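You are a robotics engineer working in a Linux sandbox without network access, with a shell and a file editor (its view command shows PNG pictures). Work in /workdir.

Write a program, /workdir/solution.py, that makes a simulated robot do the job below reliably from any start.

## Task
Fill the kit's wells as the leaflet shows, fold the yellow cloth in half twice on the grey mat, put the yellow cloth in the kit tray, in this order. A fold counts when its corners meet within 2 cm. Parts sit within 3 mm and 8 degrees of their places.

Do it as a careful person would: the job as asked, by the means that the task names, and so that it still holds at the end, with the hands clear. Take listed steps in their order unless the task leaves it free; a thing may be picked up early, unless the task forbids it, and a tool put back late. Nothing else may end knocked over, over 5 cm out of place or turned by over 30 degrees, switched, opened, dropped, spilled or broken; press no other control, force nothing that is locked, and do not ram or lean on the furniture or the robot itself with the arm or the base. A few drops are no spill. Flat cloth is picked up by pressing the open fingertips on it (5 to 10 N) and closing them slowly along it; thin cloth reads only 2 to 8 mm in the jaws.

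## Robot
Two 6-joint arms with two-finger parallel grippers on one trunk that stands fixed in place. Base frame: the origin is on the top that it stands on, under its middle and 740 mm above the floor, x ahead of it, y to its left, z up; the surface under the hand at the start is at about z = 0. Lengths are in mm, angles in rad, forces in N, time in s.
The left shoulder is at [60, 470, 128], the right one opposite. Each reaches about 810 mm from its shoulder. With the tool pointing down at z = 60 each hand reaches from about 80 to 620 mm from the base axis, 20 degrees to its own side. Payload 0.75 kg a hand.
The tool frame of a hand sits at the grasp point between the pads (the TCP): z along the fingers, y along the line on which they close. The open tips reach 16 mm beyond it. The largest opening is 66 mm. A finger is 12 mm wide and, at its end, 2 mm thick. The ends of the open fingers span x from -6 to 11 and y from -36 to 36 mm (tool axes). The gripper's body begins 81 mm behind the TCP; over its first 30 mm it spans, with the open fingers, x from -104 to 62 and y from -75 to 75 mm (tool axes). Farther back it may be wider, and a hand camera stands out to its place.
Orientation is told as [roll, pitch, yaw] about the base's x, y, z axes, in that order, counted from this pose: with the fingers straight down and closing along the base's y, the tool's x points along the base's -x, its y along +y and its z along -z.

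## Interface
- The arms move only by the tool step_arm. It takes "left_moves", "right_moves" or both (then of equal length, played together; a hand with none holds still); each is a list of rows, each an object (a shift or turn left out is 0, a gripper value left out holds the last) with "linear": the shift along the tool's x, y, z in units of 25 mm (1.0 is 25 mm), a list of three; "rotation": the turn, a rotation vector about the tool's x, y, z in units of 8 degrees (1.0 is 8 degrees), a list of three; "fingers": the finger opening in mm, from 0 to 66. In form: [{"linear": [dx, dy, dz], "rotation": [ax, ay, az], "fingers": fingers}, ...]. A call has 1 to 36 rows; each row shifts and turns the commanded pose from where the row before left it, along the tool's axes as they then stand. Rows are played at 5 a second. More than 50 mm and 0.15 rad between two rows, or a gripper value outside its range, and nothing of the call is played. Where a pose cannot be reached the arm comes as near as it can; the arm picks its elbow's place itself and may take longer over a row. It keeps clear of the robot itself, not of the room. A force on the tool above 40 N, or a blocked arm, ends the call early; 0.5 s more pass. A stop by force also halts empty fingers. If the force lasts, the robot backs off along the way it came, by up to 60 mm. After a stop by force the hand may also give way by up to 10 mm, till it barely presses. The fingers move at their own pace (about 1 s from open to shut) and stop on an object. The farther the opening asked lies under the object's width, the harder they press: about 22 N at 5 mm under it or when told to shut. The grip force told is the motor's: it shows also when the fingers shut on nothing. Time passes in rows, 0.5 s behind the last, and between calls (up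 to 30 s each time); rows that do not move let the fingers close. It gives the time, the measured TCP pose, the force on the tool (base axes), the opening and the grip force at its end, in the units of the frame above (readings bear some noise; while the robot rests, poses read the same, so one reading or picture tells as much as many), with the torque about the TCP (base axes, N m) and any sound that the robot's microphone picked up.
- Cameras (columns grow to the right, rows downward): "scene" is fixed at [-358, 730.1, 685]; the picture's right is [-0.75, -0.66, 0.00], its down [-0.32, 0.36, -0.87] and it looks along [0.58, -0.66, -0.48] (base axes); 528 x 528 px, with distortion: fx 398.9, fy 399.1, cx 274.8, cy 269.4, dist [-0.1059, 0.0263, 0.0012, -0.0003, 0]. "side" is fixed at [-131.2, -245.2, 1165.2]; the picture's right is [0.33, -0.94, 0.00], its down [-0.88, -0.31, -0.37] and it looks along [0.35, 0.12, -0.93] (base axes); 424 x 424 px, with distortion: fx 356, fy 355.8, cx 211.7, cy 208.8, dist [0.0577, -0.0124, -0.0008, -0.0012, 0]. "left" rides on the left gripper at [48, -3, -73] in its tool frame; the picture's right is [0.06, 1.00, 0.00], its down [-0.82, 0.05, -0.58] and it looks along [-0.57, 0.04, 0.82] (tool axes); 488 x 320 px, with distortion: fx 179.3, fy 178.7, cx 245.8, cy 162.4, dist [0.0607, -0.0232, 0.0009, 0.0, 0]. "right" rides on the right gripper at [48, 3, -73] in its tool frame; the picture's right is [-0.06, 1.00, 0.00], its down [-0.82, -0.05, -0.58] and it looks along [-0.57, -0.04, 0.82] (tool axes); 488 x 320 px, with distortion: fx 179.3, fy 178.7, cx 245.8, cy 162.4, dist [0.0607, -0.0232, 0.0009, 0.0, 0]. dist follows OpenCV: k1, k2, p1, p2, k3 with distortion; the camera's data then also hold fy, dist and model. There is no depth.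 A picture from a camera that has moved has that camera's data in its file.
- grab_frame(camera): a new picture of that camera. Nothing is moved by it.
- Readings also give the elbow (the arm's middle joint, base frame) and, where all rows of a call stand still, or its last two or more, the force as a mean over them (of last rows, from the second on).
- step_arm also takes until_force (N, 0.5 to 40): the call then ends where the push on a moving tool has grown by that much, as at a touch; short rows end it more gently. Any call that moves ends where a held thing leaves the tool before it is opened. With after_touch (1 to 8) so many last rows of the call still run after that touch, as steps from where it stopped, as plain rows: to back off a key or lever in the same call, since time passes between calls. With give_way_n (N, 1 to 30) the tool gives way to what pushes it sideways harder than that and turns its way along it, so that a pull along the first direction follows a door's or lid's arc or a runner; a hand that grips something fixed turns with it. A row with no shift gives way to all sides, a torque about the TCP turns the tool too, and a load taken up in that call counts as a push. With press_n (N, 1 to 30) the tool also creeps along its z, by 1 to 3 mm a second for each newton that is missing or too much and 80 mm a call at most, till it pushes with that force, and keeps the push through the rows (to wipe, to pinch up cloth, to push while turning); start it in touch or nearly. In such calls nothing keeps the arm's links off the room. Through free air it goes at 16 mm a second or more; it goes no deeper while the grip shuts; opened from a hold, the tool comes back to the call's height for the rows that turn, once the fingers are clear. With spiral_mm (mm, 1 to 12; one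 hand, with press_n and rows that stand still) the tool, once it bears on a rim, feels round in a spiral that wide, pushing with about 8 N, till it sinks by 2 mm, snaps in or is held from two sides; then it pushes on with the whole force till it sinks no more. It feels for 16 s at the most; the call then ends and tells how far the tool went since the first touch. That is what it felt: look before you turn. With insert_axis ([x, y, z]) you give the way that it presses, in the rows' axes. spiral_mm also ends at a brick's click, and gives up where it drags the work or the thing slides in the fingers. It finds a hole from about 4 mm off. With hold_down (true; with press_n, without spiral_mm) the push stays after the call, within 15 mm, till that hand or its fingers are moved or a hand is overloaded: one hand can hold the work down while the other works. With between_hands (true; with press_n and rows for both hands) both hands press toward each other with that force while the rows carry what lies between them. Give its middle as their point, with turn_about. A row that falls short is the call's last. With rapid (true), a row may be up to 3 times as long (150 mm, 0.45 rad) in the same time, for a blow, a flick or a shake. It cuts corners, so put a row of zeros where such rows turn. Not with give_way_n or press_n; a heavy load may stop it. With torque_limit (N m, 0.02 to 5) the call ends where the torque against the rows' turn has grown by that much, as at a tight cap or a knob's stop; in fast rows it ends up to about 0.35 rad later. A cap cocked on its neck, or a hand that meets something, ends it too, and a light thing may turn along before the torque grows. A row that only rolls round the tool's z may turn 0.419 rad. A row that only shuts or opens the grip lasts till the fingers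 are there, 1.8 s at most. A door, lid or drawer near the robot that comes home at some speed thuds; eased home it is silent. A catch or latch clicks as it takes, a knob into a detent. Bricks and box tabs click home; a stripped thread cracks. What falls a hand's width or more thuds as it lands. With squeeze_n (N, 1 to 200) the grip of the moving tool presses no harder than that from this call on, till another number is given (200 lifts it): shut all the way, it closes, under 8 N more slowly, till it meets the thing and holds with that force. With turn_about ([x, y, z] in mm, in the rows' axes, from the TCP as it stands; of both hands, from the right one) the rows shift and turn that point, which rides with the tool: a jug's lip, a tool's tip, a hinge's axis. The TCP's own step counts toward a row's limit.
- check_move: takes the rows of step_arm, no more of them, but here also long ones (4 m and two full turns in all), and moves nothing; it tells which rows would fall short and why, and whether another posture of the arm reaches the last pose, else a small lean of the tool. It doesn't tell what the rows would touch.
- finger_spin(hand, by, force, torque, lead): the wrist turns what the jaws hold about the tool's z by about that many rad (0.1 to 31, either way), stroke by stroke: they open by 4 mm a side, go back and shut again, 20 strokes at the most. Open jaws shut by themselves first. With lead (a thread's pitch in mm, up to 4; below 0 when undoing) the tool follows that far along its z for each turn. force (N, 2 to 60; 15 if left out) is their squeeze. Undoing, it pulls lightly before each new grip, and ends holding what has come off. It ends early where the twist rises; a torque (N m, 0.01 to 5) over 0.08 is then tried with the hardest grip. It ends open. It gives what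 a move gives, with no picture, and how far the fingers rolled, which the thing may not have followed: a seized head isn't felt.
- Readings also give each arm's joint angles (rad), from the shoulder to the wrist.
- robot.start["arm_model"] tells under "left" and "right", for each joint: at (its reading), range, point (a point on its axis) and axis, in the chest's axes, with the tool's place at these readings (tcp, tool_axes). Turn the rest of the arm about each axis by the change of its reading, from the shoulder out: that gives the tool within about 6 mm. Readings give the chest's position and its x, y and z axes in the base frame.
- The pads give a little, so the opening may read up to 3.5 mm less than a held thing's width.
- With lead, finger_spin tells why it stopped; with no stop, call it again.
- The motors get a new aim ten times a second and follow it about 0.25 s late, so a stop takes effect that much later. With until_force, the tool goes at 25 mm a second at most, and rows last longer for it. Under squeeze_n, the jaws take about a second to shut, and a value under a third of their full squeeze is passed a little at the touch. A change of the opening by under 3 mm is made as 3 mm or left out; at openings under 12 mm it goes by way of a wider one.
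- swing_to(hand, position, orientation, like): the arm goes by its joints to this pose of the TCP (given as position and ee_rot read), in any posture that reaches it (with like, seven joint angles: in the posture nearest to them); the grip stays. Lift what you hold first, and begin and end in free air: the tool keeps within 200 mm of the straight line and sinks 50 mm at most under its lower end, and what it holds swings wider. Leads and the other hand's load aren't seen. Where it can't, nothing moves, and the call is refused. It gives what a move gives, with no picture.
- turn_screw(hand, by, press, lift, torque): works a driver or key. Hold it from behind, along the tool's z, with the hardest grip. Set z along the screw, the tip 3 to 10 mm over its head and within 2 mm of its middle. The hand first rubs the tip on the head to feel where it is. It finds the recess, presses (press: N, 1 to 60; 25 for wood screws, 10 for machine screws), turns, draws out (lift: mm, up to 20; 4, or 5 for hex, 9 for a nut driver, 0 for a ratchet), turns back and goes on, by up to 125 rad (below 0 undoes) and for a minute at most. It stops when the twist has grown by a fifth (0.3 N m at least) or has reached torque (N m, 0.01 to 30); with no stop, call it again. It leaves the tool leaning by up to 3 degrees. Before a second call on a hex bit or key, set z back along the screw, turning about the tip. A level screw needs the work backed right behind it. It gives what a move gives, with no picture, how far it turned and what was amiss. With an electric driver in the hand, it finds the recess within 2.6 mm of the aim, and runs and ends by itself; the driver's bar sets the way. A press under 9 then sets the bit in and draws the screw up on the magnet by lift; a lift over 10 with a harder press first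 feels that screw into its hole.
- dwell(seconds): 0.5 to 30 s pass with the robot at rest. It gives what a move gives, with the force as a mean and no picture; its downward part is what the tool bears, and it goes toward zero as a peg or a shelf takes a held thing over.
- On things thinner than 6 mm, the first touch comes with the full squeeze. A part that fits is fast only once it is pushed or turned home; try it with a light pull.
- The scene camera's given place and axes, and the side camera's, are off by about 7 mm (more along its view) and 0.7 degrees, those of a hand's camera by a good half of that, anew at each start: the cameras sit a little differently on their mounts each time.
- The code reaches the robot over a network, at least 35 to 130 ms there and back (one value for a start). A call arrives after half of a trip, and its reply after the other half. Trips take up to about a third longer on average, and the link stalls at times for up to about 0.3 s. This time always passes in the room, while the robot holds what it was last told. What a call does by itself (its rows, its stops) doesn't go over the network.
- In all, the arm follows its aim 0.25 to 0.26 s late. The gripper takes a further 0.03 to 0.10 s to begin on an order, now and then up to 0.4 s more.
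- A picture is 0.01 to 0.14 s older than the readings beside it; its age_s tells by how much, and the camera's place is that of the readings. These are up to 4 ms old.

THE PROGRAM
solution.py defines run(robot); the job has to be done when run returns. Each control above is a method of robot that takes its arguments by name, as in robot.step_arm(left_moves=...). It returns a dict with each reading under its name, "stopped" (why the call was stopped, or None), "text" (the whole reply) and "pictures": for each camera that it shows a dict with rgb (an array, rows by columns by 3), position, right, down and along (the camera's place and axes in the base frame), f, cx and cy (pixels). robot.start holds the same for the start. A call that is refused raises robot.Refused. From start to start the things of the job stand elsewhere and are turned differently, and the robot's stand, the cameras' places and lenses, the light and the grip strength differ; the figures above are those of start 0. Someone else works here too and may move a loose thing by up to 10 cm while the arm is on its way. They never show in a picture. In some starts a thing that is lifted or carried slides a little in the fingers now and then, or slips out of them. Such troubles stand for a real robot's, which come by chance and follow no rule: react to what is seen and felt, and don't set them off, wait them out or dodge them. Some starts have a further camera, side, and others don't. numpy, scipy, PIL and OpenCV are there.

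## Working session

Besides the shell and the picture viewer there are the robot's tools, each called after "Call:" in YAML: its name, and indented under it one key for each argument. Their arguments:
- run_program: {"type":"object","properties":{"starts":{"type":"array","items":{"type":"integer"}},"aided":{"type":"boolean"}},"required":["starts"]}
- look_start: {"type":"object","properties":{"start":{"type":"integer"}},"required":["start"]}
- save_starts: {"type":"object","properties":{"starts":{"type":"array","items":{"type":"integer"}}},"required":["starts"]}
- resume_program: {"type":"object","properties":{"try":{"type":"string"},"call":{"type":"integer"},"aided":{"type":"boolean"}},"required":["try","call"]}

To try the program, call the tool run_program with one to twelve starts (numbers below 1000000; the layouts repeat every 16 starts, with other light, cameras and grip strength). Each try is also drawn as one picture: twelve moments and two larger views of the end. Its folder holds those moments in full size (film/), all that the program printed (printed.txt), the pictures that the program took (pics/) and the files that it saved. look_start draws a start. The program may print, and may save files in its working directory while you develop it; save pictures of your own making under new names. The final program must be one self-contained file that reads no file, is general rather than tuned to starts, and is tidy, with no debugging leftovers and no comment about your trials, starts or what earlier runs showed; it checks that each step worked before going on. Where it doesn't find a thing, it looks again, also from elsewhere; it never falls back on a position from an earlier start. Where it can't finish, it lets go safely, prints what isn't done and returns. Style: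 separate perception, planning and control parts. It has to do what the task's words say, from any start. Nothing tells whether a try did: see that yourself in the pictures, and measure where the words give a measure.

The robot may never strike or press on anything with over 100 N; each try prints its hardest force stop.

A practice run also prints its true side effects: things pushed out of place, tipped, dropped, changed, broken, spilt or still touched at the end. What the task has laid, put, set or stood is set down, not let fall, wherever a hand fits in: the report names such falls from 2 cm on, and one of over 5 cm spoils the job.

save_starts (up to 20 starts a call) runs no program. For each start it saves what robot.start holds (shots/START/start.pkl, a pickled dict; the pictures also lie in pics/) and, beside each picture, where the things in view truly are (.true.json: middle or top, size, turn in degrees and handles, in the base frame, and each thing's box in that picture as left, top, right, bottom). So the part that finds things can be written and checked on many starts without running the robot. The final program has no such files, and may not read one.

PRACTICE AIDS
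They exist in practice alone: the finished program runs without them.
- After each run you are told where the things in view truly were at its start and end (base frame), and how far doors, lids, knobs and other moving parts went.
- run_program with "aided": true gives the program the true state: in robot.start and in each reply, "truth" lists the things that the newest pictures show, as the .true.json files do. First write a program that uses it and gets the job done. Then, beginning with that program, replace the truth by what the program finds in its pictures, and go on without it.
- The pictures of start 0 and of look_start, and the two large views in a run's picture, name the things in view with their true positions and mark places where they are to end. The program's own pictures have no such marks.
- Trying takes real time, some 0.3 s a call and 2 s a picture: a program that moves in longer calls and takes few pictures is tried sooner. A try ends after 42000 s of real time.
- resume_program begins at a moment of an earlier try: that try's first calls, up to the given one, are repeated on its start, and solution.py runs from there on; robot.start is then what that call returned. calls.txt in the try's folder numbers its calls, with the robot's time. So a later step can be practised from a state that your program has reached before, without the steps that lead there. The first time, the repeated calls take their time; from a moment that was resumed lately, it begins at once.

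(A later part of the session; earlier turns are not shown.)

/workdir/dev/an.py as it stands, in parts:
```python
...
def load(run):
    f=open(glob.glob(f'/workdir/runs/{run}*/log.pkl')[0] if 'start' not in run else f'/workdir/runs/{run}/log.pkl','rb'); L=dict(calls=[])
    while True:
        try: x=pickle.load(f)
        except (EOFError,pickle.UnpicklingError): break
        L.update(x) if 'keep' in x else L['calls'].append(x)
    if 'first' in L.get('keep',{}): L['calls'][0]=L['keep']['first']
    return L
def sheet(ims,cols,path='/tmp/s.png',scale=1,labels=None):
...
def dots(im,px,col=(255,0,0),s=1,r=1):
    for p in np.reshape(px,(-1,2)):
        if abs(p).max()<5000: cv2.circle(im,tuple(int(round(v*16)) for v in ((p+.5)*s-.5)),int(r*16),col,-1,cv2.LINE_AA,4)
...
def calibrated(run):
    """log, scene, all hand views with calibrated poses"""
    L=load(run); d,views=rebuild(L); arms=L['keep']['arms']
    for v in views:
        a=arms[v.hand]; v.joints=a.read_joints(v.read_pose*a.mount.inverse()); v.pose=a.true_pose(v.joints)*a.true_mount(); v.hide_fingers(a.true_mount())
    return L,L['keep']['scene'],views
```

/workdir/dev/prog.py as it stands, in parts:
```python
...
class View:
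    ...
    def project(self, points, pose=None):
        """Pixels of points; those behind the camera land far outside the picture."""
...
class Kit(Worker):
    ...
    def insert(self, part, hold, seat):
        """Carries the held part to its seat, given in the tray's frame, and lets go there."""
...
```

```bash
cd /workdir; for f in runs/04[0-2]_start*/log.txt; do grep -E "LOOK (peel|shift)" $f | sed "s|^|$(echo $f | cut -d/ -f2) |" ; done | cut -c1-230; sed -n 1,60p src/60_control.py
```

```text
040_start151 [360 484s] LOOK peel 4 [[150, 136, 4], [155, 128, 1], [117, 338, 3], [186, 425, 1]] [10, 112, 205, 213, 291, 299] 0.5 28.0 | seen 47 [146, 177, 222, 326] 27.8 35.7 not
040_start151 [376 501s] LOOK shift 4 [[160, 13, 2], [165, 5, 1], [154, 294, 3], [179, 310, 1]] [9, 30, 281, 289, 298, 305] 0.52 20.0 | seen 49 [146, 150, 297, 308] 6.3 13.5 not
040_start151 [626 821s] LOOK peel 4 [[140, 170, 2], [144, 162, 1], [179, 348, 1], [193, 447, 1]] [9, 100, 182, 189, 282, 289] 0.44 46.0 | seen 42 [151, 154, 233, 299] 27.4 9.4 not
040_start152 [427 619s] LOOK peel 4 [[221, 500, 2], [198, 222, 9], [209, 223, 1], [185, 301, 2]] [14, 80, 82, 202, 277, 279] 0.41 30.0 | seen 38 [113, 161, 239, 293] 40.4 17.5 not
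040_start152 [443 638s] LOOK shift 4 [[187, 324, 1], [164, 34, 1], [176, 10, 1], [147, 232, 2]] [27, 100, 199, 224, 291, 314] 0.49 19.0 | seen 46 [121, 156, 281, 323] 15.3 28.2 not
040_start154 [463 628s] LOOK peel 4 [[189, 443, 1], [153, 161, 2], [155, 156, 1], [150, 294, 2]] [5, 133, 138, 155, 285, 290] 0.42 32.0 | seen 39 [117, 156, 250, 295] 32.8 18.8 not
040_start154 [497 684s] LOOK shift 4 [[175, 315, 1], [159, 21, 2], [160, 18, 1], [153, 267, 2]] [3, 53, 246, 249, 294, 297] 0.5 23.0 | seen 47 [137, 148, 293, 298] 5.4 14.1 not
040_start155 [325 427s] LOOK peel 4 [[230, 432, 3], [156, 154, 3], [156, 143, 1], [138, 299, 1]] [11, 146, 157, 162, 288, 299] 0.46 25.0 | seen 43 [99, 165, 272, 306] 31.6 51.1 not
040_start155 [546 750s] LOOK peel 4 [[230, 501, 1], [181, 223, 3], [183, 211, 1], [156, 349, 1]] [12, 129, 141, 170, 283, 294] 0.44 22.0 | seen 41 [119, 160, 236, 300] 41.4 37.0 not
040_start155 [562 769s] LOOK shift 4 [[181, 326, 2], [156, 28, 2], [159, 18, 1], [168, 311, 1]] [10, 20, 283, 293, 299, 309] 0.51 13.0 | seen 49 [144, 146, 295, 308] 3.0 5.9 ok
040_start156 [333 478s] LOOK peel 4 [[246, 508, 1], [173, 234, 2], [174, 228, 1], [161, 320, 1]] [6, 87, 93, 206, 284, 289] 0.4 28.0 | seen 37 [162, 171, 179, 316] 66.7 23.5 not
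040_start156 [349 497s] LOOK shift 4 [[205, 328, 3], [155, 38, 2], [155, 34, 1], [146, 182, 1]] [4, 144, 148, 157, 294, 298] 0.47 22.0 | seen 43 [104, 159, 294, 300] 12.9 27.6 not
040_start156 [640 904s] LOOK peel 4 [[226, 226, 10], [91, -23, 3], [89, -28, 1], [152, 15, 1]] [6, 72, 76, 224, 284, 289] 0.4 33.0 | seen 37 [122, 158, 222, 289] 41.9 14.4 not
040_start157 [367 502s] LOOK peel 4 [[157, 167, 2], [165, 151, 1], [146, 284, 1], [208, 448, 1]] [17, 118, 134, 176, 286, 300] 0.4 44.0 | seen 38 [74, 167, 261, 304] 30.3 18.4 not
040_start158 [375 508s] LOOK peel 4 [[200, 446, 1], [154, 175, 4], [159, 160, 1], [194, 306, 2]] [16, 136, 140, 150, 274, 288] 0.41 37.0 | seen 39 [150, 151, 209, 293] 29.1 8.6 not
040_start158 [609 878s] LOOK peel 4 [[157, 183, 1], [159, 183, 5], [177, 190, 3], [165, 186, 5]] [4, 7, 9, 13, 19, 21] 0.27 19.0 | seen 26 [146, 154, 159, 163] 5.3 11.2 not
040_start159 [407 565s] LOOK peel 4 [[13, -156, 15], [15, -154, 5], [16, -152, 6], [15, -151, 13]] [2, 6, 7, 9, 10, 10] 0.26 20.0 | seen 25 [144, 149, 152, 154] 1.7 3.3 not
040_start159 [459 640s] LOOK peel 4 [[198, 216, 1], [83, -9, 4], [90, -38, 4], [206, -23, 1]] [30, 117, 124, 239, 252, 276] 0.41 30.0 | seen 38 [112, 166, 233, 280] 22.9 17.0 not
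040_start160 [353 486s] LOOK peel 4 [[135, 123, 1], [143, 127, 4], [145, 132, 6], [141, 126, 8]] [5, 6, 7, 9, 10, 14] 0.27 17.0 | seen 26 [146, 150, 156, 160] 1.6 5.7 not
040_start160 [407 568s] LOOK peel 4 [[146, 169, 2], [153, 158, 1], [174, 326, 1], [162, 369, 1]] [13, 45, 160, 169, 201, 211] 0.4 30.0 | seen 38 [139, 152, 223, 255] 12.3 9.5 not
040_start161 [395 523s] LOOK peel 4 [[197, 443, 4], [154, 159, 2], [156, 154, 1], [156, 305, 1]] [5, 144, 146, 151, 287, 292] 0.42 30.0 | seen 39 [106, 157, 261, 297] 28.3 14.4 not
040_start162 [472 620s] LOOK peel 4 [[206, 212, 1], [81, -12, 2], [79, -26, 1], [243, -35, 1]] [14, 163, 164, 250, 257, 270] 0.42 35.0 | seen 39 [126, 163, 236, 272] 16.0 16.9 not
040_start162 [745 1027s] LOOK peel 4 [[231, 431, 1], [154, 169, 3], [154, 158, 1], [173, 312, 1]] [11, 133, 144, 155, 273, 284] 0.42 30.0 | seen 40 [109, 157, 263, 269] 7.4 19.4 not
041_start163 [343 484s] LOOK peel 4 [[215, 428, 7], [252, 426, 1], [226, 428, 1], [223, 433, 4]] [7, 10, 13, 26, 30, 38] 0.22 37.0 | seen 20 [111, 129, 147, 154] 6.1 12.1 not
041_start163 [367 515s] LOOK peel 4 [[278, 754, 16], [289, 686, 15], [284, 703, 27], [281, 708, 31]] [7, 21, 28, 48, 53, 69] 0.17 51.0 | seen 15 [96, 114, 126, 127] 13.6 12.7 not
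041_start163 [401 564s] LOOK peel 8 [[328, 1052, 1], [286, 906, 24], [269, 914, 20], [265, 909, 15]] [8, 19, 23, 151, 154, 157] 0.18 66.0 | seen 16 [14, 170, 174, 194] 56.0 18.2 not
041_start163 [418 604s] LOOK shift 4 [[251, 251, 1], [176, 150, 4], [179, 165, 1], [199, 173, 1]] [16, 22, 33, 94, 112, 126] 0.2 58.0 | seen 18 [94, 130, 156, 168] 56.0 12.8 not
041_start163 [443 635s] LOOK peel 4 [[237, 518, 1], [270, 343, 19], [273, 336, 16], [270, 336, 1]] [8, 15, 19, 179, 185, 186] 0.24 58.0 | seen 21 [5, 189, 208, 250] 52.3 29.4 not
041_start163 [459 657s] LOOK shift 4 [[179, 244, 1], [199, 49, 13], [204, 41, 13], [202, 40, 1]] [9, 12, 15, 196, 205, 205] 0.24 56.0 | seen 22 [14, 184, 207, 254] 43.7 23.2 not
041_start164 [330 478s] LOOK peel 4 [[187, 431, 11], [163, 152, 2], [166, 140, 1], [138, 255, 2]] [12, 106, 118, 183, 280, 292] 0.42 33.0 | seen 38 [106, 163, 238, 295] 44.4 31.8 not
041_start164 [427 650s] LOOK shift 4 [[187, 318, 4], [152, 31, 2], [155, 18, 1], [141, 255, 2]] [13, 78, 224, 237, 289, 302] 0.48 25.0 | seen 45 [121, 152, 294, 294] 5.2 31.4 not
041_start165 [415 556s] LOOK peel 4 [[257, 215, 1], [79, -10, 3], [80, -25, 1], [195, -37, 1]] [15, 116, 119, 260, 287, 298] 0.36 37.0 | seen 33 [51, 168, 275, 301] 36.9 20.5 not
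041_start166 [385 562s] LOOK peel 4 [[159, 173, 2], [166, 165, 1], [204, 280, 2], [237, 371, 2]] [11, 96, 116, 121, 213, 218] 0.38 41.0 | seen 35 [109, 157, 232, 251] 16.0 11.9 not
041_start166 [683 995s] LOOK peel 4 [[65, -46, 3], [66, -48, 1], [147, 5, 1], [207, 201, 1]] [3, 96, 96, 206, 285, 286] 0.41 37.0 | seen 38 [95, 167, 264, 295] 35.6 16.6 not
041_start167 [352 516s] LOOK peel 4 [[193, 450, 3], [149, 169, 5], [159, 178, 1], [153, 295, 2]] [14, 117, 126, 160, 274, 285] 0.41 29.0 | seen 39 [113, 151, 261, 294] 27.9 10.9 not
041_start168 [336 502s] LOOK peel 4 [[241, 439, 2], [156, 166, 3], [156, 166, 1], [178, 301, 1]] [2, 137, 137, 152, 286, 286] 0.4 36.0 | seen 37 [97, 159, 259, 299] 35.5 12.0 not
041_start169 [427 636s] LOOK peel 4 [[154, 183, 11], [175, 188, 1], [183, 282, 1], [209, 449, 1]] [24, 94, 104, 169, 263, 272] 0.38 40.0 | seen 36 [112, 164, 220, 301] 46.6 18.9 not
041_start170 [361 539s] LOOK peel 4 [[181, 421, 1], [149, 171, 3], [152, 160, 1], [171, 317, 1]] [12, 104, 148, 158, 252, 262] 0.4 41.0 | seen 37 [96, 156, 270, 270] 8.5 17.5 not
041_start171 [302 436s] LOOK peel 4 [[227, 507, 2], [192, 219, 2], [199, 202, 1], [174, 309, 3]] [18, 92, 110, 206, 291, 307] 0.41 31.0 | seen 38 [113, 163, 249, 347] 76.0 27.9 not
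041_start171 [318 455s] LOOK shift 4 [[184, 327, 1], [164, 32, 2], [172, 16, 1], [148, 257, 3]] [18, 79, 226, 242, 296, 311] 0.5 23.0 | seen 47 [124, 152, 290, 316] 10.4 28.4 not
041_start173 [496 718s] LOOK peel 4 [[17, -177, 11], [22, -156, 5], [27, -150, 6], [25, -150, 11]] [5, 8, 9, 22, 28, 29] 0.27 26.0 | seen 26 [138, 153, 159, 168] 8.7 10.8 not
041_start173 [526 765s] LOOK peel 4 [[225, 214, 1], [73, -31, 3], [75, -44, 1], [198, -18, 1]] [13, 126, 126, 234, 288, 298] 0.41 31.0 | seen 39 [131, 160, 234, 323] 48.5 15.4 not
041_start174 [346 499s] LOOK peel 4 [[234, 229, 1], [84, -8, 4], [83, -14, 3], [174, 6, 2]] [6, 90, 92, 231, 281, 286] 0.41 37.0 | seen 37 [106, 166, 241, 289] 37.5 12.1 not
042_start178 [338 539s] LOOK peel 4 [[237, 520, 1], [188, 238, 1], [200, 234, 1], [175, 332, 1]] [13, 95, 101, 198, 287, 289] 0.43 31.0 | seen 40 [109, 155, 268, 317] 34.7 20.7 not
042_start178 [354 559s] LOOK shift 4 [[192, 322, 1], [155, 33, 1], [167, 1, 1], [140, 259, 1]] [35, 82, 226, 259, 291, 322] 0.51 20.0 | seen 48 [123, 152, 295, 327] 10.9 35.7 not
042_start179 [289 425s] LOOK peel 4 [[209, 497, 2], [193, 220, 2], [199, 210, 1], [162, 338, 2]] [12, 122, 133, 166, 277, 287] 0.46 28.0 | seen 42 [112, 159, 263, 288] 20.0 34.5 not
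042_start179 [305 446s] LOOK shift 4 [[167, 316, 3], [166, 18, 2], [172, 9, 1], [159, 301, 1]] [11, 17, 283, 292, 298, 307] 0.51 12.0 | seen 49 [143, 149, 294, 306] 3.1 5.6 ok
042_start180 [251 381s] LOOK peel 4 [[273, 469, 1], [197, 205, 1], [284, 212, 1], [303, 363, 1]] [87, 110, 152, 190, 257, 275] 0.47 34.0 | seen 44 [143, 169, 248, 287] 29.8 16.0 not
042_start180 [267 401s] LOOK shift 4 [[196, 311, 1], [152, 22, 1], [241, 8, 1], [252, 194, 1]] [90, 130, 186, 199, 291, 306] 0.5 30.0 | seen 47 [150, 169, 257, 300] 27.0 22.3 not
042_start181 [398 601s] LOOK peel 4 [[259, 498, 2], [165, 230, 5], [164, 227, 1], [293, 462, 1]] [5, 50, 265, 268, 285, 288] 0.47 29.0 | seen 43 [134, 154, 261, 297] 18.2 11.6 not
042_start181 [414 621s] LOOK shift 4 [[209, 314, 5], [136, 30, 5], [136, 27, 1], [204, 317, 1]] [5, 7, 293, 295, 296, 298] 0.51 15.0 | seen 47 [142, 147, 295, 298] 1.8 3.4 ok
042_start184 [382 611s] LOOK peel 4 [[243, 218, 1], [57, -6, 2], [57, -22, 1], [198, -40, 1]] [16, 142, 145, 262, 291, 304] 0.4 38.0 | seen 38 [157, 164, 198, 328] 57.9 13.1 not
042_start184 [439 734s] LOOK shift 4 [[282, 286, 6], [83, 70, 2], [83, 46, 1], [225, 21, 1]] [24, 144, 150, 271, 294, 312] 0.41 34.0 | seen 38 [72, 160, 292, 305] 26.5 15.8 not


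# ======================================================================================
# Control: moving the hands
# ======================================================================================

ROW_SHIFT, ROW_TURN, MOST_ROWS = 25.0, 8 * DEG, 36
OTHER = {"left": "right", "right": "left"}
OUT_OF_REACH = "out of reach"
PARKS = {"left": tool_pose([300, 400, 230], -60 * DEG), "right": tool_pose([260, -330, 230], 45 * DEG)}


class Hand:
    """One arm as it is driven: where it is, and what it has been told.

    The joints stop short of their aim by their friction and hang below it by the arm's weight, so
    the pose that is commanded leads the wanted one by both.
    """

    PLAY = np.array([4.5, 8, 8, 0.5, 1, 5]) * 1e-3
    GIVE = np.array([0, 2.2, 3.2, 13, 13, 0]) * 1e-6

    def __init__(self, name, start):
        self.name = name
        self.arm = Arm(start["arm_model"][name], np.array(start["chest position"]))
        self.take(start)
        self.arm.mount = self.read.inverse() * View(start["pictures"][name]).read_pose
        self.command = self.read
        self.lead, self.bias = np.zeros(6), np.zeros(6)
        self.aim, self.push = self.joints, 0.0

    def take(self, reply):
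        roll, pitch, yaw = reply[self.name + "_ee_rot"]
        self.read = tool_pose(reply[self.name + "_position"], yaw, pitch, roll)
        self.joints = self.arm.read_joints(self.read)
        self.gap, self.squeezes = reply[self.name + "_finger_gap"], reply[self.name + "_gripper_force"] > 1.5
        self.holds = self.squeezes and self.gap > 0.7
        self.force = np.array(reply[self.name + "_wrist_force"])

    @property
    def pose(self):
        """Where the tool truly is."""
        return self.arm.true_pose(self.joints)

    @property
    def goal(self):
        """Where the tool was last meant to be."""
        return self.arm.true_pose(self.aim)

    @property
    def surfaces(self):
        return self.arm.surfaces(self.joints, hand_points(self.gap))

    def sag(self, q):
        return np.array([0, 0.002 + 0.018 * self.arm.levers(q)[0], 0.010, 0, 0, 0])

    def give(self, q):
        """How far the joints give way to the force with which the fingertips are to push on the table."""
        if not self.push:
            return 0
```

```bash
cd /workdir; for f in f2arch aim2 f2reg; do echo "--- $f"; head -c 1500 dev/$f.py; done; python3 - <<'E'
import sys; sys.path.insert(0,'/workdir/dev')
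from an import *
from collections import Counter
for r in ('038_start130','039_start141','040_start152','041_start171','042_start181','043_start194','044_start203'):
    L=load(r); print(r,Counter((t,tuple(c['kw'].get('camera') for c in L['calls'][a:b])) for t,a,b in L['keep']['snaps']))
E
```

```text
--- f2arch
import sys,re,os; sys.path.insert(0,'/workdir/dev')
from an import *
# f2arch.py RUNPREFIX...: how the ends of both layers move as the left hand shuts on the arch
rows=[]
for d in sorted(sum((glob.glob(f'/workdir/runs/{r}_start*') for r in sys.argv[1:]),[])):
    run=os.path.basename(d); cache=d+'/arch.pkl'
    if os.path.exists(cache): rows+=pickle.load(open(cache,'rb')); continue
    L=load(run); K=L.get('keep'); own=[]
    if not K: continue
    off=K['off']; arms=K['arms']; cs=L['calls']
    def tip(c,n):
        r=c['reply']; ro,pi,ya=r[n+'_ee_rot']; return arms[n].true_pose(arms[n].read_joints(tool_pose(r[n+'_position'],ya,pi,ro)))
    cor=lambda i: off(np.array(cs[i]['truth']['yellow cloth']['own_corners']))
    for tag,a,_ in K['snaps']:
        if tag!='second fold pinch': continue
        mv=[i for i in range(a-30,a) if 'left_position' in cs[i]['reply'] and cs[i]['name']!='grab_frame']
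        i1=mv[-1]; i0=max(i for i in mv if cs[i]['reply']['left_finger_gap']>55); ir=max(i for i in mv if cs[i]['reply']['right_finger_gap']>35)
        b=min([l[1] for l in K['looks'] if l[1]>a],default=None)
        if b is None: continue
        pl,pr=tip(cs[i1],'left'),tip(cs[i1],'right'); f=line_across(pl(TIP),pr(TIP))[0].inverse()
        Cf=f(cor(ir)); lead=np.argsort(-Cf[:,0])[:2]; trail=np.argsort(-Cf[:,0])[2:]
        # T is the layer that lies lowest in the packet's leading half
        Ce=cor(b); tb=lead[np.argmin(Ce[lead,2]+1e-3*-Cf[lead,2])]; bb=lead[lead!=tb][0]
       --- aim2
import sys,re,ast; sys.path.insert(0,'/workdir/dev')
from an import *
for run in sys.argv[1:]:
    L=load(run); off=L['keep']['off']; arm=L['keep']['arms']['right']; calls=L['calls']; st=0
    class R: start=calls[0]['reply']
    d=Driver(R()); d.hands['right'].arm=arm; h=d.hands['right']
    for l in open(f'runs/{run}/log.txt'):
        n=int(l[1:].split()[0]) if l.startswith('[') else 0
        if 'MOVE second fold' in l:
            C=off(np.array(calls[n]['truth']['yellow cloth']['own_corners'])); st=1
            p=np.array([float(x) for x in re.search(r"'right': \(array\(\[([^\]]*)\]",l).group(1).split(',')])
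            far=norm(C-C[0])>150; e1,e2=C[~far],C[far]
            if e1[0,1]<e2[0,1]: e1,e2=e2,e1
            B=np.array([e[e[:,2].argmin()] for e in (e1,e2)]); f=placed(*B.mean(0)[:2],bearing(B[1]-B[0])).inverse(); out=[f'plan {f(p)[:2]}']
        if st==1 and 'touch r' in l: h.take(calls[n]['reply']); out.append(f'above {f(h.pose(TIP))}')
        if st==1 and 'pinched r' in l:
            st=2
            for k in (n-1,n): h.take(calls[k]['reply']); out.append(f'{f(h.pose(TIP))}')
            out.append(f"yaw {bearing(f.R@h.pose.R[:,1]*np.sign((f.R@h.pose.R[:,1])[0]))/DEG:.1f} g {h.gap}")
        if st==2 and 'RESULT second' in l: st=0; print(run[9:],re.search(r'(\d+)\] C',l).group(1).rjust(3),*out)
--- f2reg
import re,glob,sys,ast,numpy as np
np.set_printoptions(precision=2,suppress=True,linewidth=200)
rows=[]
for f in sorted(sum((glob.glob(f'/workdir/runs/{r}_start*/log.txt') for r in sys.argv[1:]),[])):
    S=pin=None
    for l in open(f):
        m=re.search(r'RESULT first fold pairs (\[.*?\]) C (\[\[.*?\]\])',l)
        if m: S=np.array(ast.literal_eval(m.group(2)),float)
        m=re.search(r'second fold pinch (\[\[.*?\]\]) (\[\[.*?\]\]) (\[.*?\])',l)
        if m: pin=[np.array(ast.literal_eval(x),float) for x in m.groups()]
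        m=re.search(r'RESULT second fold pairs (\[.*?\]) C (\[\[.*?\]\]) ([\d.]+) \| seen \d+ (\[.*\]) ([\d.]+) ([\d.]+)',l)
        if m and pin:
            pairs,C,top,s,sk,st=[ast.literal_eval(x) for x in m.groups()]; C=np.array(C,float); P,H,g=pin
            o=np.lexsort((-(P[:,2]+S[:,2]),P[:,0]<0)); P,C,T=P[o],C[o],S[o]
            if sk>5.5: continue
            rows.append((f.split('/')[-2][9:],o[0],T[1,1]-T[0,1],T[2,1]-T[3,1],T[0,0]-T[1,0],T[0,2],T[2,2],H[0,2],*g,P[0,0]-P[1,0],P[3,0]-P[2,0],*(C[0]-C[1])[:2],*(C[2]-C[3])[:2],*(C[3]-C[1])[:2],top,pairs[-1]))
print('start c  lead trail across zTb zTt | zL gL gR | pinch lead trail | Tb xy | Tt xy | halves xy | top max')
for r in sorted(rows,key=lambda r:r[2]): print(r[0],r[1],*[f'{x:4.0f}' for x in r[2:7]],'|',*[f'{x:4.1f}' for x in r[7:10]],'|',*[f'{x:4.0f}' for x in r[10:12]],'|',*[f'{x:4.0f}' for x in r[12:]])
A=np.array([r[2:] for r in rows],float); names='lead trail across zTb zTt zL gL gR plTraceback (most recent call last):
  File "<stdin>", line 5, in <module>
  File "/workdir/dev/an.py", line 8, in load
    f=open(glob.glob(f'/workdir/runs/{run}*/log.pkl')[0] if 'start' not in run else f'/workdir/runs/{run}/log.pkl','rb'); L=dict(calls=[])
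FileNotFoundError: [Errno 2] No such file or directory: '/workdir/runs/038_start130/log.pkl'
```

```bash
cd /workdir; sed -n 60,273p src/60_control.py
```

```text
            return 0
        heights = np.array([self.arm.read_pose(q + step)(TIP)[2] for step in 1e-3 * np.eye(6)]) - self.arm.read_pose(q)(TIP)[2]
        return self.GIVE * self.push * heights * 1e3

    def row_to(self, q):
        """The row that brings the joints from their last aim to q, or as far toward it as a row can."""
        self.lead = np.clip(self.lead + 5 * (q - self.aim), -self.PLAY, self.PLAY)
        self.aim = q
        step = self.command.inverse() * self.arm.read_pose(self.arm.within_reach(q + self.lead + self.bias - self.sag(q) - self.give(q)))
        shift, turn = step.p, rotation_vector(step.R)
        share = 1 / max(norm(shift) / 49.5, norm(turn) / 0.148, 1)
        self.command = self.command * Pose(share * shift, rotation(share * turn))
        return {"linear": (share * shift / ROW_SHIFT).tolist(), "rotation": (share * turn / ROW_TURN).tolist()}

    def restart(self, command):
        """Goes on from where the joints are, the robot's commanded pose being this one."""
        self.command, self.aim = command, self.joints
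        self.lead, self.bias = np.zeros(6), np.zeros(6)

    def go_on(self):
        """Goes on after the robot has made the pose in which it rests its commanded one."""
        self.command, self.aim, self.bias = self.read, self.joints, self.sag(self.joints)

    def accept(self):
        """Takes the place where the joints have come to rest as their aim, without moving them."""
        self.bias = self.arm.read_joints(self.command) - self.joints - self.lead + self.sag(self.joints)
        self.aim = self.joints


class Driver:
    """Plays paths of true tool poses on the robot and takes pictures."""

    def __init__(self, robot):
        self.robot = robot
        self.hands = {name: Hand(name, robot.start) for name in ("left", "right")}
        self.arms = {name: hand.arm for name, hand in self.hands.items()}

    def take(self, reply):
        for hand in self.hands.values():
            hand.take(reply)
        return reply

    def look(self, camera):
        view = View(self.robot.grab_frame(camera=camera)["pictures"][camera])
        if camera in self.hands:
            hand = self.hands[camera]
            view.hand, view.gap = camera, hand.gap
            view.joints = hand.arm.read_joints(view.read_pose * hand.arm.mount.inverse())
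            view.pose = hand.arm.true_pose(view.joints) * hand.arm.true_mount()
            view.hide_fingers(hand.arm.true_mount())
            view.hide_small(self.hands[OTHER[camera]].surfaces[0], 16)
        return view

    def synchronise(self, name):
        """Makes the commanded pose known again, by a swing to where the hand is."""
        hand = self.hands[name]
        hand.restart(hand.arm.read_pose(hand.arm.within_reach(hand.joints - hand.sag(hand.joints))))
        angles = Rotation.from_matrix(hand.command.R @ POINTING_DOWN).as_euler("xyz")
        with contextlib.suppress(self.robot.Refused):
            self.take(self.robot.swing_to(hand=name, position=hand.command.p.tolist(), orientation=angles.tolist()))

    def play(self, paths, gaps=None, **options):
        """Plays lists of joint angles, one for each row, and gives why that was stopped, if it was.

        gaps gives a hand's opening, or a list of openings for the rows.
        """
        count = max(len(path) for path in paths.values())
        for first in range(0, count, MOST_ROWS):
            moves, commanded = {}, {}
            for name, path in paths.items():
                hand, rows = self.hands[name], []
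                commanded[name] = [hand.command]
                for index in range(first, min(first + MOST_ROWS, count)):
                    rows.append(hand.row_to(path[min(index, len(path) - 1)]))
                    commanded[name].append(hand.command)
                    if gaps and name in gaps:
                        openings = np.atleast_1d(gaps[name])
                        rows[-1]["fingers"] = float(np.clip(openings[min(index, len(openings) - 1)], 0, FULL_GAP))
                moves[name + "_moves"] = rows
            reply = self.take(self.robot.step_arm(**moves, **options))
            stopped = reply["stopped"]
            if stopped:
                for name in paths:
                    hand = self.hands[name]
                    if "on the row's line" in stopped:
                        hand.restart(nearest_on_path(commanded[name], hand.read.p))
                    else:
                        hand.go_on()
                return stopped
            short = [name for name in paths if any(key.startswith(name + " hand out of reach") for key in reply)]
            for name in short:
                LOG("SHORT", [v for k, v in reply.items() if "out of reach" in k])
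                self.synchronise(name)
            if short:
                return OUT_OF_REACH
        return None

    def move(self, routes, speed=200.0, gaps=None, rest=0, **options):
        """Moves hands together along straight lines through poses, and waits rest rows."""
        routes = {name: [self.hands[name].goal] + (route if isinstance(route, list) else [route]) for name, route in routes.items()}
        paths = joint_paths(self.arms, routes, speed)
        return self.play({name: path + path[-1:] * rest for name, path in paths.items()}, gaps, **options)

    def swing(self, scene, name, pose, gap):
        """Takes a hand that stands free to a pose, keeping clear of all things and of the other arm."""
        hand = self.hands[name]
        for _ in range(3):
            rows = free_swing(hand.arm, scene, hand.aim, hand.arm.joints(pose), hand_points(max(gap, hand.gap)), self.hands[OTHER[name]].surfaces)
            if self.play({name: rows}, {name: gap}) in (None, OUT_OF_REACH):
                return
            self.move({name: hand.goal.shifted(25 * Z)}, speed=60)
        raise Hindered("a hand met something")

    def settle(self, goals, point=TIP, tolerance=0.6, tries=3, upright=0.3):
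        """Corrects hands that stand free near their goals till a point of the tool is within tolerance; its height counts by upright."""
        for _ in range(tries):
            off = {}
            for name, goal in goals.items():
                self.hands[name].accept()
                miss = self.hands[name].pose(point) - goal(point)
                if norm(miss * [1, 1, upright]) > tolerance:
                    off[name] = goal if upright else goal.shifted(np.clip(miss[2], -3, 3) * Z)
            if not off:
                return
            self.move(off, speed=20)

    def grip(self, gaps, **options):
        """Opens or shuts fingers where the hands stand."""
        self.take(self.robot.step_arm(**{name + "_moves": [{"fingers": float(gap)}] for name, gap in gaps.items()}, **options))

    def shut_slowly(self, names):
        """Shuts hands in small steps where they stand."""
        first = max(self.hands[name].gap for name in names)
        rows = [{"fingers": float(gap)} for gap in np.r_[np.linspace(first, 13, 2 + int(first / 7))[1:], 0, 0]]
        if self.take(self.robot.step_arm(**{name + "_moves": rows for name in names}))["stopped"]:
            for name in names:
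                self.hands[name].go_on()
            self.slide_fingers(dict.fromkeys(names, 0), 0)
        self.await_shut(names)

    def await_shut(self, names):
        """Waits till fingers that were told to shut have come to press."""
        for _ in range(3):
            if not all(self.hands[name].squeezes for name in names):
                LOG("awaits", [self.hands[name].gap for name in names])
                self.take(self.robot.dwell(seconds=0.5))

    def slide_fingers(self, sides, gap, **options):
        """Opens or shuts hands slowly, moving each so that its finger on one side (1 or -1, along y) stays put, or rises to keep the other up."""
        hands = {name: self.hands[name] for name in sides}
        starts = {name: (hand.goal, hand.gap) for name, hand in hands.items()}

        def pose_at(name, opening):
            start, first = starts[name]
            shift = sides[name] * (first - opening) / 2 * start.R[:, 1]
            return start.shifted(shift + max(-2 * shift[2], 0) * (opening > first) * Z)

        for _ in range(4):
            ends = {name: np.maximum([hand.gap, gap], 13) for name, hand in hands.items()}
            count = 2 + int(max(np.ptp(pair) for pair in ends.values()) / 5.5)
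            openings = {name: np.r_[np.linspace(*ends[name], count)[int(hand.gap > 13):], gap, gap] for name, hand in hands.items()}
            paths = {name: [hand.arm.joints(pose_at(name, opening)) for opening in openings[name]] for name, hand in hands.items()}
            if not self.play(paths, openings, **options):
                return

    def press(self, names, force, thickness=3):
        """Pushes fingertips down with a force that have just been set on the table, or on cloth of up to some thickness."""
        for name in names:
            hand = self.hands[name]
            hand.aim, hand.push = hand.arm.joints(hand.goal.shifted(np.clip(hand.pose(TIP)[2] - 1, 0, thickness) * Z)), force
        self.play({name: [self.hands[name].aim] * 2 for name in names})

    def relax(self):
        for hand in self.hands.values():
            hand.push = 0.0

    def retire(self):
        """Sets down what the hands hold, opens them and takes them clear of all things."""
        self.relax()
        for name, hand in self.hands.items():
            self.synchronise(name)
            if hand.holds:
                self.move({name: hand.goal.shifted(-hand.goal(TIP)[2] * Z)}, speed=22, until_force=6)
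                self.grip({name: min(hand.gap + 15, FULL_GAP)})
            self.move({name: hand.goal.shifted(max(150 - hand.goal.p[2], 0) * Z)}, speed=80)


class Worker:
    """Moves one hand about among the things on the table."""

    def __init__(self, driver, scene, name):
        self.driver, self.scene, self.name = driver, scene, name
        self.hand = driver.hands[name]
        self.load = np.zeros((0, 3))

    def move(self, route, gap=None, **options):
        return self.driver.move({self.name: route}, gaps=None if gap is None else {self.name: gap}, **options)

    def travel(self, goal, gap=None, without=()):
        """Brings the hand over all things to the goal, or as near above it as there is room."""
        body = np.r_[hand_points(gap or self.hand.gap), hand_points(self.hand.gap), self.load]
        route = route_over(self.hand.arm, self.scene, self.hand.goal, goal, body, 14, without)
        if route[0].p[2] > self.hand.goal.p[2] + 3:
            self.move(route[0], speed=120)
        return self.move(route[1:], gap)

    def look_round(self, spots, close=False):
        """Views of these spots of the table, each from several sides and from above all parts."""
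        views = []
        for spot in spots:
            for pose in lookouts(self.hand.arm, self.scene, spot, close):
                self.travel(pose, FULL_GAP)
                views.append(self.driver.look(self.name))
        return views
```

```bash
cd /workdir; ls runs/*/log.pkl | cut -d/ -f2 | cut -c1-3 | uniq -c | tr '\n' ' '; python3 - <<'E'
import sys; sys.path.insert(0,'/workdir/dev')
from an import *
from collections import Counter
for r in ('039_start141','040_start152','041_start171','042_start181','043_start194','044_start203'):
    try: L=load(r)
    except Exception as e: print(r,e); continue
    print(r,Counter((t,tuple(c['kw'].get('camera') for c in L['calls'][a:b])) for t,a,b in L['keep']['snaps']))
E
cat src/30_views.py | sed -n 1,130p
```

```text
      6 004       3 005       2 006       1 008       4 009       6 010       8 011      12 012       1 013       1 014       1 015       1 016       1 017       1 018       4 019       1 020       1 021       1 022       1 023       1 028       1 029       1 031       6 034       2 035      11 036       1 040       8 043      10 044       1 047       1 048       1 049       1 050       1 051       1 052       1 053       1 054       1 055       1 056       1 057       1 058       3 060 039_start141 [Errno 2] No such file or directory: '/workdir/runs/039_start141/log.pkl'
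040_start152 [Errno 2] No such file or directory: '/workdir/runs/040_start152/log.pkl'
041_start171 [Errno 2] No such file or directory: '/workdir/runs/041_start171/log.pkl'
042_start181 [Errno 2] No such file or directory: '/workdir/runs/042_start181/log.pkl'
043_start194 Counter({('second fold pinch', ('left', 'scene')): 1})
044_start203 Counter({('second fold pinch', ('left', 'scene')): 1})


# ======================================================================================
# Perception: pictures
# ======================================================================================

class View:
    """A picture with its lens and the best known pose of its camera."""

    def __init__(self, picture):
        self.rgb = np.asarray(picture["rgb"], np.float32)
        self.focal = np.array([picture["f"], picture.get("fy", picture["f"])], float)
        self.centre = np.array([picture["cx"], picture["cy"]], float)
        self.distortion = np.array(picture.get("dist", np.zeros(5)), float)
        axes = Rotation.from_matrix(np.array([picture["right"], picture["down"], picture["along"]]).T)
        self.pose = self.read_pose = Pose(picture["position"], axes.as_matrix())
        self.hidden = np.zeros(self.rgb.shape[:2], np.uint8)
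        self.hand = self.joints = self.gap = None
        self._colours = {}

    def project(self, points, pose=None):
        """Pixels of points; those behind the camera land far outside the picture."""
        local = (pose or self.pose).inverse()(points)
        depth = np.maximum(local[..., 2], 1e-3)
        x, y = local[..., 0] / depth, local[..., 1] / depth
        k1, k2, p1, p2, k3 = self.distortion
        bx, by = np.clip(x, -2, 2), np.clip(y, -2, 2)
        r2 = np.minimum(x * x + y * y, 3.2)
        gain = 1 + r2 * (k1 + r2 * (k2 + r2 * k3))
        return self.centre + self.focal * np.stack([x * gain + 2 * p1 * bx * by + p2 * (r2 + 2 * bx * bx),
                                                    y * gain + p1 * (r2 + 2 * by * by) + 2 * p2 * bx * by], -1)

    def hide(self, points, pose=None, border=3):
        """Marks the outline of a convex thing as hiding what lies behind it."""
        pixels = np.clip(self.project(points, pose), -3000, 3000).astype(np.int32)
        hull = cv2.convexHull(pixels)
        cv2.fillConvexPoly(self.hidden, hull, 1)
        cv2.polylines(self.hidden, [hull], True, 1, 2 * border)

    def hide_small(self, points, radius):
        """Marks balls of this radius round the points as hiding what lies behind them."""
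        depths = self.pose.inverse()(points)[:, 2]
        for pixel, depth in zip(self.project(points[depths > 30]), depths[depths > 30]):
            cv2.circle(self.hidden, tuple(np.clip(pixel, -999, 999).astype(int).tolist()), int(self.focal[0] * radius / depth) + 1, 1, -1)

    def hide_fingers(self, mount, border=3, least_x=-np.inf):
        """Starts the hidden area anew with the hand's fingers, as far as they lie beyond least_x."""
        self.hidden = np.zeros_like(self.hidden)
        for side, piece in itertools.product((1, -1), np.maximum(FINGER_PIECES, [least_x, -np.inf, -np.inf])):
            self.hide((piece + self.gap / 2 * Y) * [1, side, 1], mount, border)

    def lookup(self, image, pixels):
        """The image's values at these pixels, and whether each is in the picture and not hidden."""
        height, width = self.hidden.shape
        u, v = np.rint(np.clip(pixels[..., 0], 0, width - 1)).astype(int), np.rint(np.clip(pixels[..., 1], 0, height - 1)).astype(int)
        seen = (u > 0) & (u < width - 1) & (v > 0) & (v < height - 1) & (self.hidden[v, u] == 0)
        return image[v, u], seen

    @property
    def balanced(self):
        """The picture with its colour cast and brightness taken out, the grey mat being 1."""
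        if "balanced" not in self._colours:
            colours, seen = self.lookup(self.rgb, self.project(grid(range(0, 440, 15), range(-500, 380, 15), [0])))
            grey = seen & (np.ptp(colours, axis=1) < 0.25 * colours.max(1)) & (colours.mean(1) > 70)
            samples = colours[grey & (colours.max(1) < 248)], colours[grey]
            mat = next((np.median(sample, 0) for sample in samples if len(sample) > 20), np.array([135, 135, 145]))
            self._colours["balanced"] = (self.rgb / mat).astype(np.float32)
        return self._colours["balanced"]

    @property
    def yellowness(self):
        """About 1 on the cloth and 0 on the mat, and in proportion where the two blend."""
        r, g, b = np.moveaxis(self.balanced, -1, 0)
        light = cv2.GaussianBlur((r + g + b) / 3, (0, 0), 1.5) + 0.1
        return cv2.GaussianBlur((g - b - 2 * np.maximum(r - g - 0.35 * light, 0) - 2 * np.maximum(g - r - 0.1 * light, 0)) / light, (0, 0), 0.5)

    def colour(self, name):
        """A map from -1 to 1 of how much each pixel is of the named colour; "not blue" and such work too."""
        if name.startswith("not "):
            return -self.colour(name[4:])
        if name not in self._colours:
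            r, g, b = np.moveaxis(cv2.GaussianBlur(self.balanced, (0, 0), 0.7), -1, 0)
            light = (r + g + b) / 3
            tests = COLOURS[name](r / (light + 0.1), g / (light + 0.1), b / (light + 0.1), light)
            self._colours[name] = np.clip(np.min(tests, 0) / 0.08, -1, 1).astype(np.float32)
        return self._colours[name]


# Each colour is a list of tests that must be positive, on the shares of r, g and b and on the lightness.
COLOURS = {
    "blue": lambda r, g, b, light: [b - r - 0.33, g - r - 0.08, b - g, light - 0.3],
    "wood": lambda r, g, b, light: [r - b - 0.22, 0.7 - (r - b), light - 0.75],
    "mat": lambda r, g, b, light: [0.16 - abs(r - b), 0.16 - abs(g - b), light - 0.62, 1.28 - light],
    "white": lambda r, g, b, light: [0.3 - abs(r - b), light - 1.28],
    "dark": lambda r, g, b, light: [0.3 - abs(r - b), 0.58 - light],
    "black": lambda r, g, b, light: [0.3 - abs(r - b), 0.3 * (0.45 - light)],
    "yellow": lambda r, g, b, light: [g - b - 0.45, 0.42 - (r - g), r - g + 0.1],
    "orange": lambda r, g, b, light: [r - g - 0.42, g - b - 0.12],
    "red": lambda r, g, b, light: [r - g - 0.35, 0.15 - abs(g - b)],
    "green": lambda r, g, b, light: [g - r - 0.25, g - b - 0.05],
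    "purple": lambda r, g, b, light: [b - g - 0.28, r - g - 0.05],
    "edge": lambda *channels: [cv2.GaussianBlur(np.hypot(*np.gradient(channels, axis=(1, 2))).max(0).clip(0, 0.08), (0, 0), 0.8)],
}


def likeness(view, template, place):
    """How well a view agrees with a template, a list of (colour, points), for each of many places.

    place maps the template's points to an array of places by points by 3.
    """
    total = 0
    for colour, points in template:
        values, seen = view.lookup(view.colour(colour), view.project(place(points)))
        total = total + (values * seen).sum(-1)
    return total


def likeness_on_table(views, template, places):
    """The same summed over views, for places given as rows of x, y and yaw."""
    forward = heading(places[:, 2])[:, None]
    left, origin = np.cross(Z, forward), (places * [1, 1, 0])[:, None]
    spread = {id(p): origin + p[:, :1] * forward + p[:, 1:2] * left + p[:, 2:] * Z for _, p in template}
    return sum((likeness(view, template, lambda points: spread[id(points)]) for view in views), np.zeros(len(places)))


def search_table(views, template, xs, ys, yaws, tries=1):
    """The best place of a template: on a grid, then on a finer grid round each of the best few."""
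    places, results = grid(xs, ys, yaws), []
    steps = np.array([axis[1] - axis[0] for axis in (xs, ys, yaws)])
    coarse = likeness_on_table(views, template, places)
```

```bash
cd /workdir; cat > /tmp/pv.py <<'E'
import sys,os; sys.path.insert(0,'/workdir/dev')
from an import *
ims=[];labels=[]; out={}
for d in sorted(glob.glob('/workdir/runs/04[34]_start*/log.pkl')):
    run=d.split('/')[-2]
    L,sc,vs=calibrated(run); off=L['keep']['off']
    for t,a,b in L['keep']['snaps']:
        if t=='second fold pinch':
            v=[v for v in vs if a<=v.index<b and v.hand=='left'][0]
            C=off(np.array(L['calls'][a]['truth']['yellow cloth']['own_corners']))
            im=np.clip(v.rgb,0,255).astype(np.uint8).copy(); dots(im,v.project(C),r=2)
            ims.append(cv2.resize(im,None,fx=.8,fy=.8,interpolation=cv2.INTER_AREA)); labels.append(run[-3:]+f' {v.gap}')
            break
sheet(ims,4,labels=labels)
E
python3 /tmp/pv.py; grep -h "VARIANT\|tent\|before\|pinch" runs/04[7-9]*/log.txt runs/05[0-8]*/log.txt | head -40 | cut -c1-220
```

```text
[0 457s] VARIANT pass
[4 460s] before [[145, -116, 5], [147, -116, 1], [-150, -113, 2], [-149, -116, 3]]
[11 474s] pinched r 10N gap 3.3
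[13 476s] tent [[118, -86, 5], [118, -89, 1], [-125, -83, 2], [-123, -84, 3]] [[0, -58, 53], [3, 56, 15]] [61.9, 3.3] 34.0
[18 479s] tent down [[118, -86, 5], [118, -89, 1], [-124, -83, 2], [-123, -84, 3]] [[0, -57, 13], [3, 56, 16]] [61.9, 3.3] 34.0
[19 488s] pinched l 0N gap 4.8 r -1N gap 3.3
[22 488s] second fold pinch [[109, -89, 5], [111, -91, 1], [-123, -82, 2], [-121, -83, 3]] [[-2, -59, 12], [3, 57, 17]] [4.8, 3.3] 34.0
[0 492s] VARIANT V['legs']=[5,6,7,8]; V['after']=[('on',[(25,0,0)]),('back',[(-30,0,0),(-5,0,0)]),('hop',[(-25,0,35),(10,0,0)])]
[0 457s] VARIANT P.ARCH_HEIGHTS['right']=31
[4 460s] before [[145, -116, 5], [147, -116, 1], [-150, -113, 2], [-149, -116, 3]]
[11 476s] pinched r 9N gap 4.6
[13 479s] tent [[116, -85, 5], [117, -88, 1], [-122, -84, 2], [-119, -86, 3]] [[1, -58, 53], [2, 56, 23]] [61.9, 4.6] 36.0
[18 483s] tent down [[116, -85, 5], [117, -88, 1], [-122, -84, 2], [-119, -86, 3]] [[-1, -58, 13], [2, 56, 23]] [61.9, 4.6] 37.0
[19 487s] pinched l 0N gap 4.6 r 0N gap 4.6
[21 487s] second fold pinch [[111, -85, 5], [113, -87, 1], [-121, -84, 2], [-118, -86, 3]] [[0, -58, 13], [2, 57, 24]] [4.6, 4.6] 37.0
[0 457s] VARIANT P.ARCH_INSETS['left']=29
[4 460s] before [[145, -121, 5], [147, -121, 1], [-150, -119, 2], [-149, -122, 3]]
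[16 482s] pinched r 3N gap 0.6
    self.pinch_in_turn(move.sweeps, move.force)
  File "/workdir/dev/prog.py", line 2068, in pinch_in_turn
    self.pinch({"right": right}, force)
  File "/workdir/dev/prog.py", line 2047, in pinch
[0 457s] VARIANT P.ARCH_HEIGHTS['left']=18
[4 460s] before [[145, -116, 5], [147, -116, 1], [-150, -113, 2], [-149, -116, 3]]
[11 473s] pinched r 8N gap 3.4
[13 476s] tent [[116, -86, 5], [117, -88, 1], [-122, -85, 2], [-120, -86, 3]] [[0, -58, 58], [2, 55, 16]] [61.9, 3.4] 35.0
[16 477s] tent down [[116, -86, 5], [117, -88, 1], [-122, -84, 2], [-120, -86, 3]] [[0, -57, 18], [2, 55, 16]] [61.9, 3.4] 35.0
[17 481s] pinched l 2N gap 4.6 r -2N gap 3.4
[19 481s] second fold pinch [[113, -86, 5], [114, -89, 1], [-119, -84, 2], [-117, -86, 3]] [[0, -57, 17], [2, 56, 16]] [4.6, 3.4] 35.0
[0 457s] VARIANT V['gap']=57
[4 460s] before [[145, -116, 5], [147, -116, 1], [-150, -113, 2], [-149, -116, 3]]
[14 476s] pinched r 9N gap 3.1
[16 479s] tent [[120, -82, 5], [121, -86, 1], [-126, -67, 2], [-124, -70, 3]] [[1, -58, 52], [1, 57, 16]] [61.9, 3.1] 38.0
[19 480s] tent down [[120, -82, 5], [121, -86, 1], [-126, -67, 2], [-124, -70, 3]] [[0, -57, 12], [1, 57, 16]] [61.9, 3.1] 38.0
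[20 494s] pinched l 2N gap 4.2 r -1N gap 3.1
[22 494s] second fold pinch [[112, -86, 5], [113, -89, 1], [-122, -69, 2], [-121, -70, 3]] [[-1, -58, 10], [1, 58, 18]] [4.2, 3.1] 40.0
[0 476s] VARIANT V['up']=8
[7 495s] pinch 240.7 T1-B1 [-1, 3, 4] [[115, -87, 5], [116, -90, 1], [-124, -83, 2], [-123, -84, 3]] [[-2, -58, 19], [2, 56, 15]] [6.1, 3.3] 33.0
[0 476s] VARIANT V['up']=5
[7 495s] pinch 235.1 T1-B1 [-1, 3, 4] [[113, -87, 5], [114, -90, 1], [-121, -84, 2], [-119, -85, 3]] [[-1, -58, 16], [2, 56, 15]] [6.0, 3.3] 33.0
```

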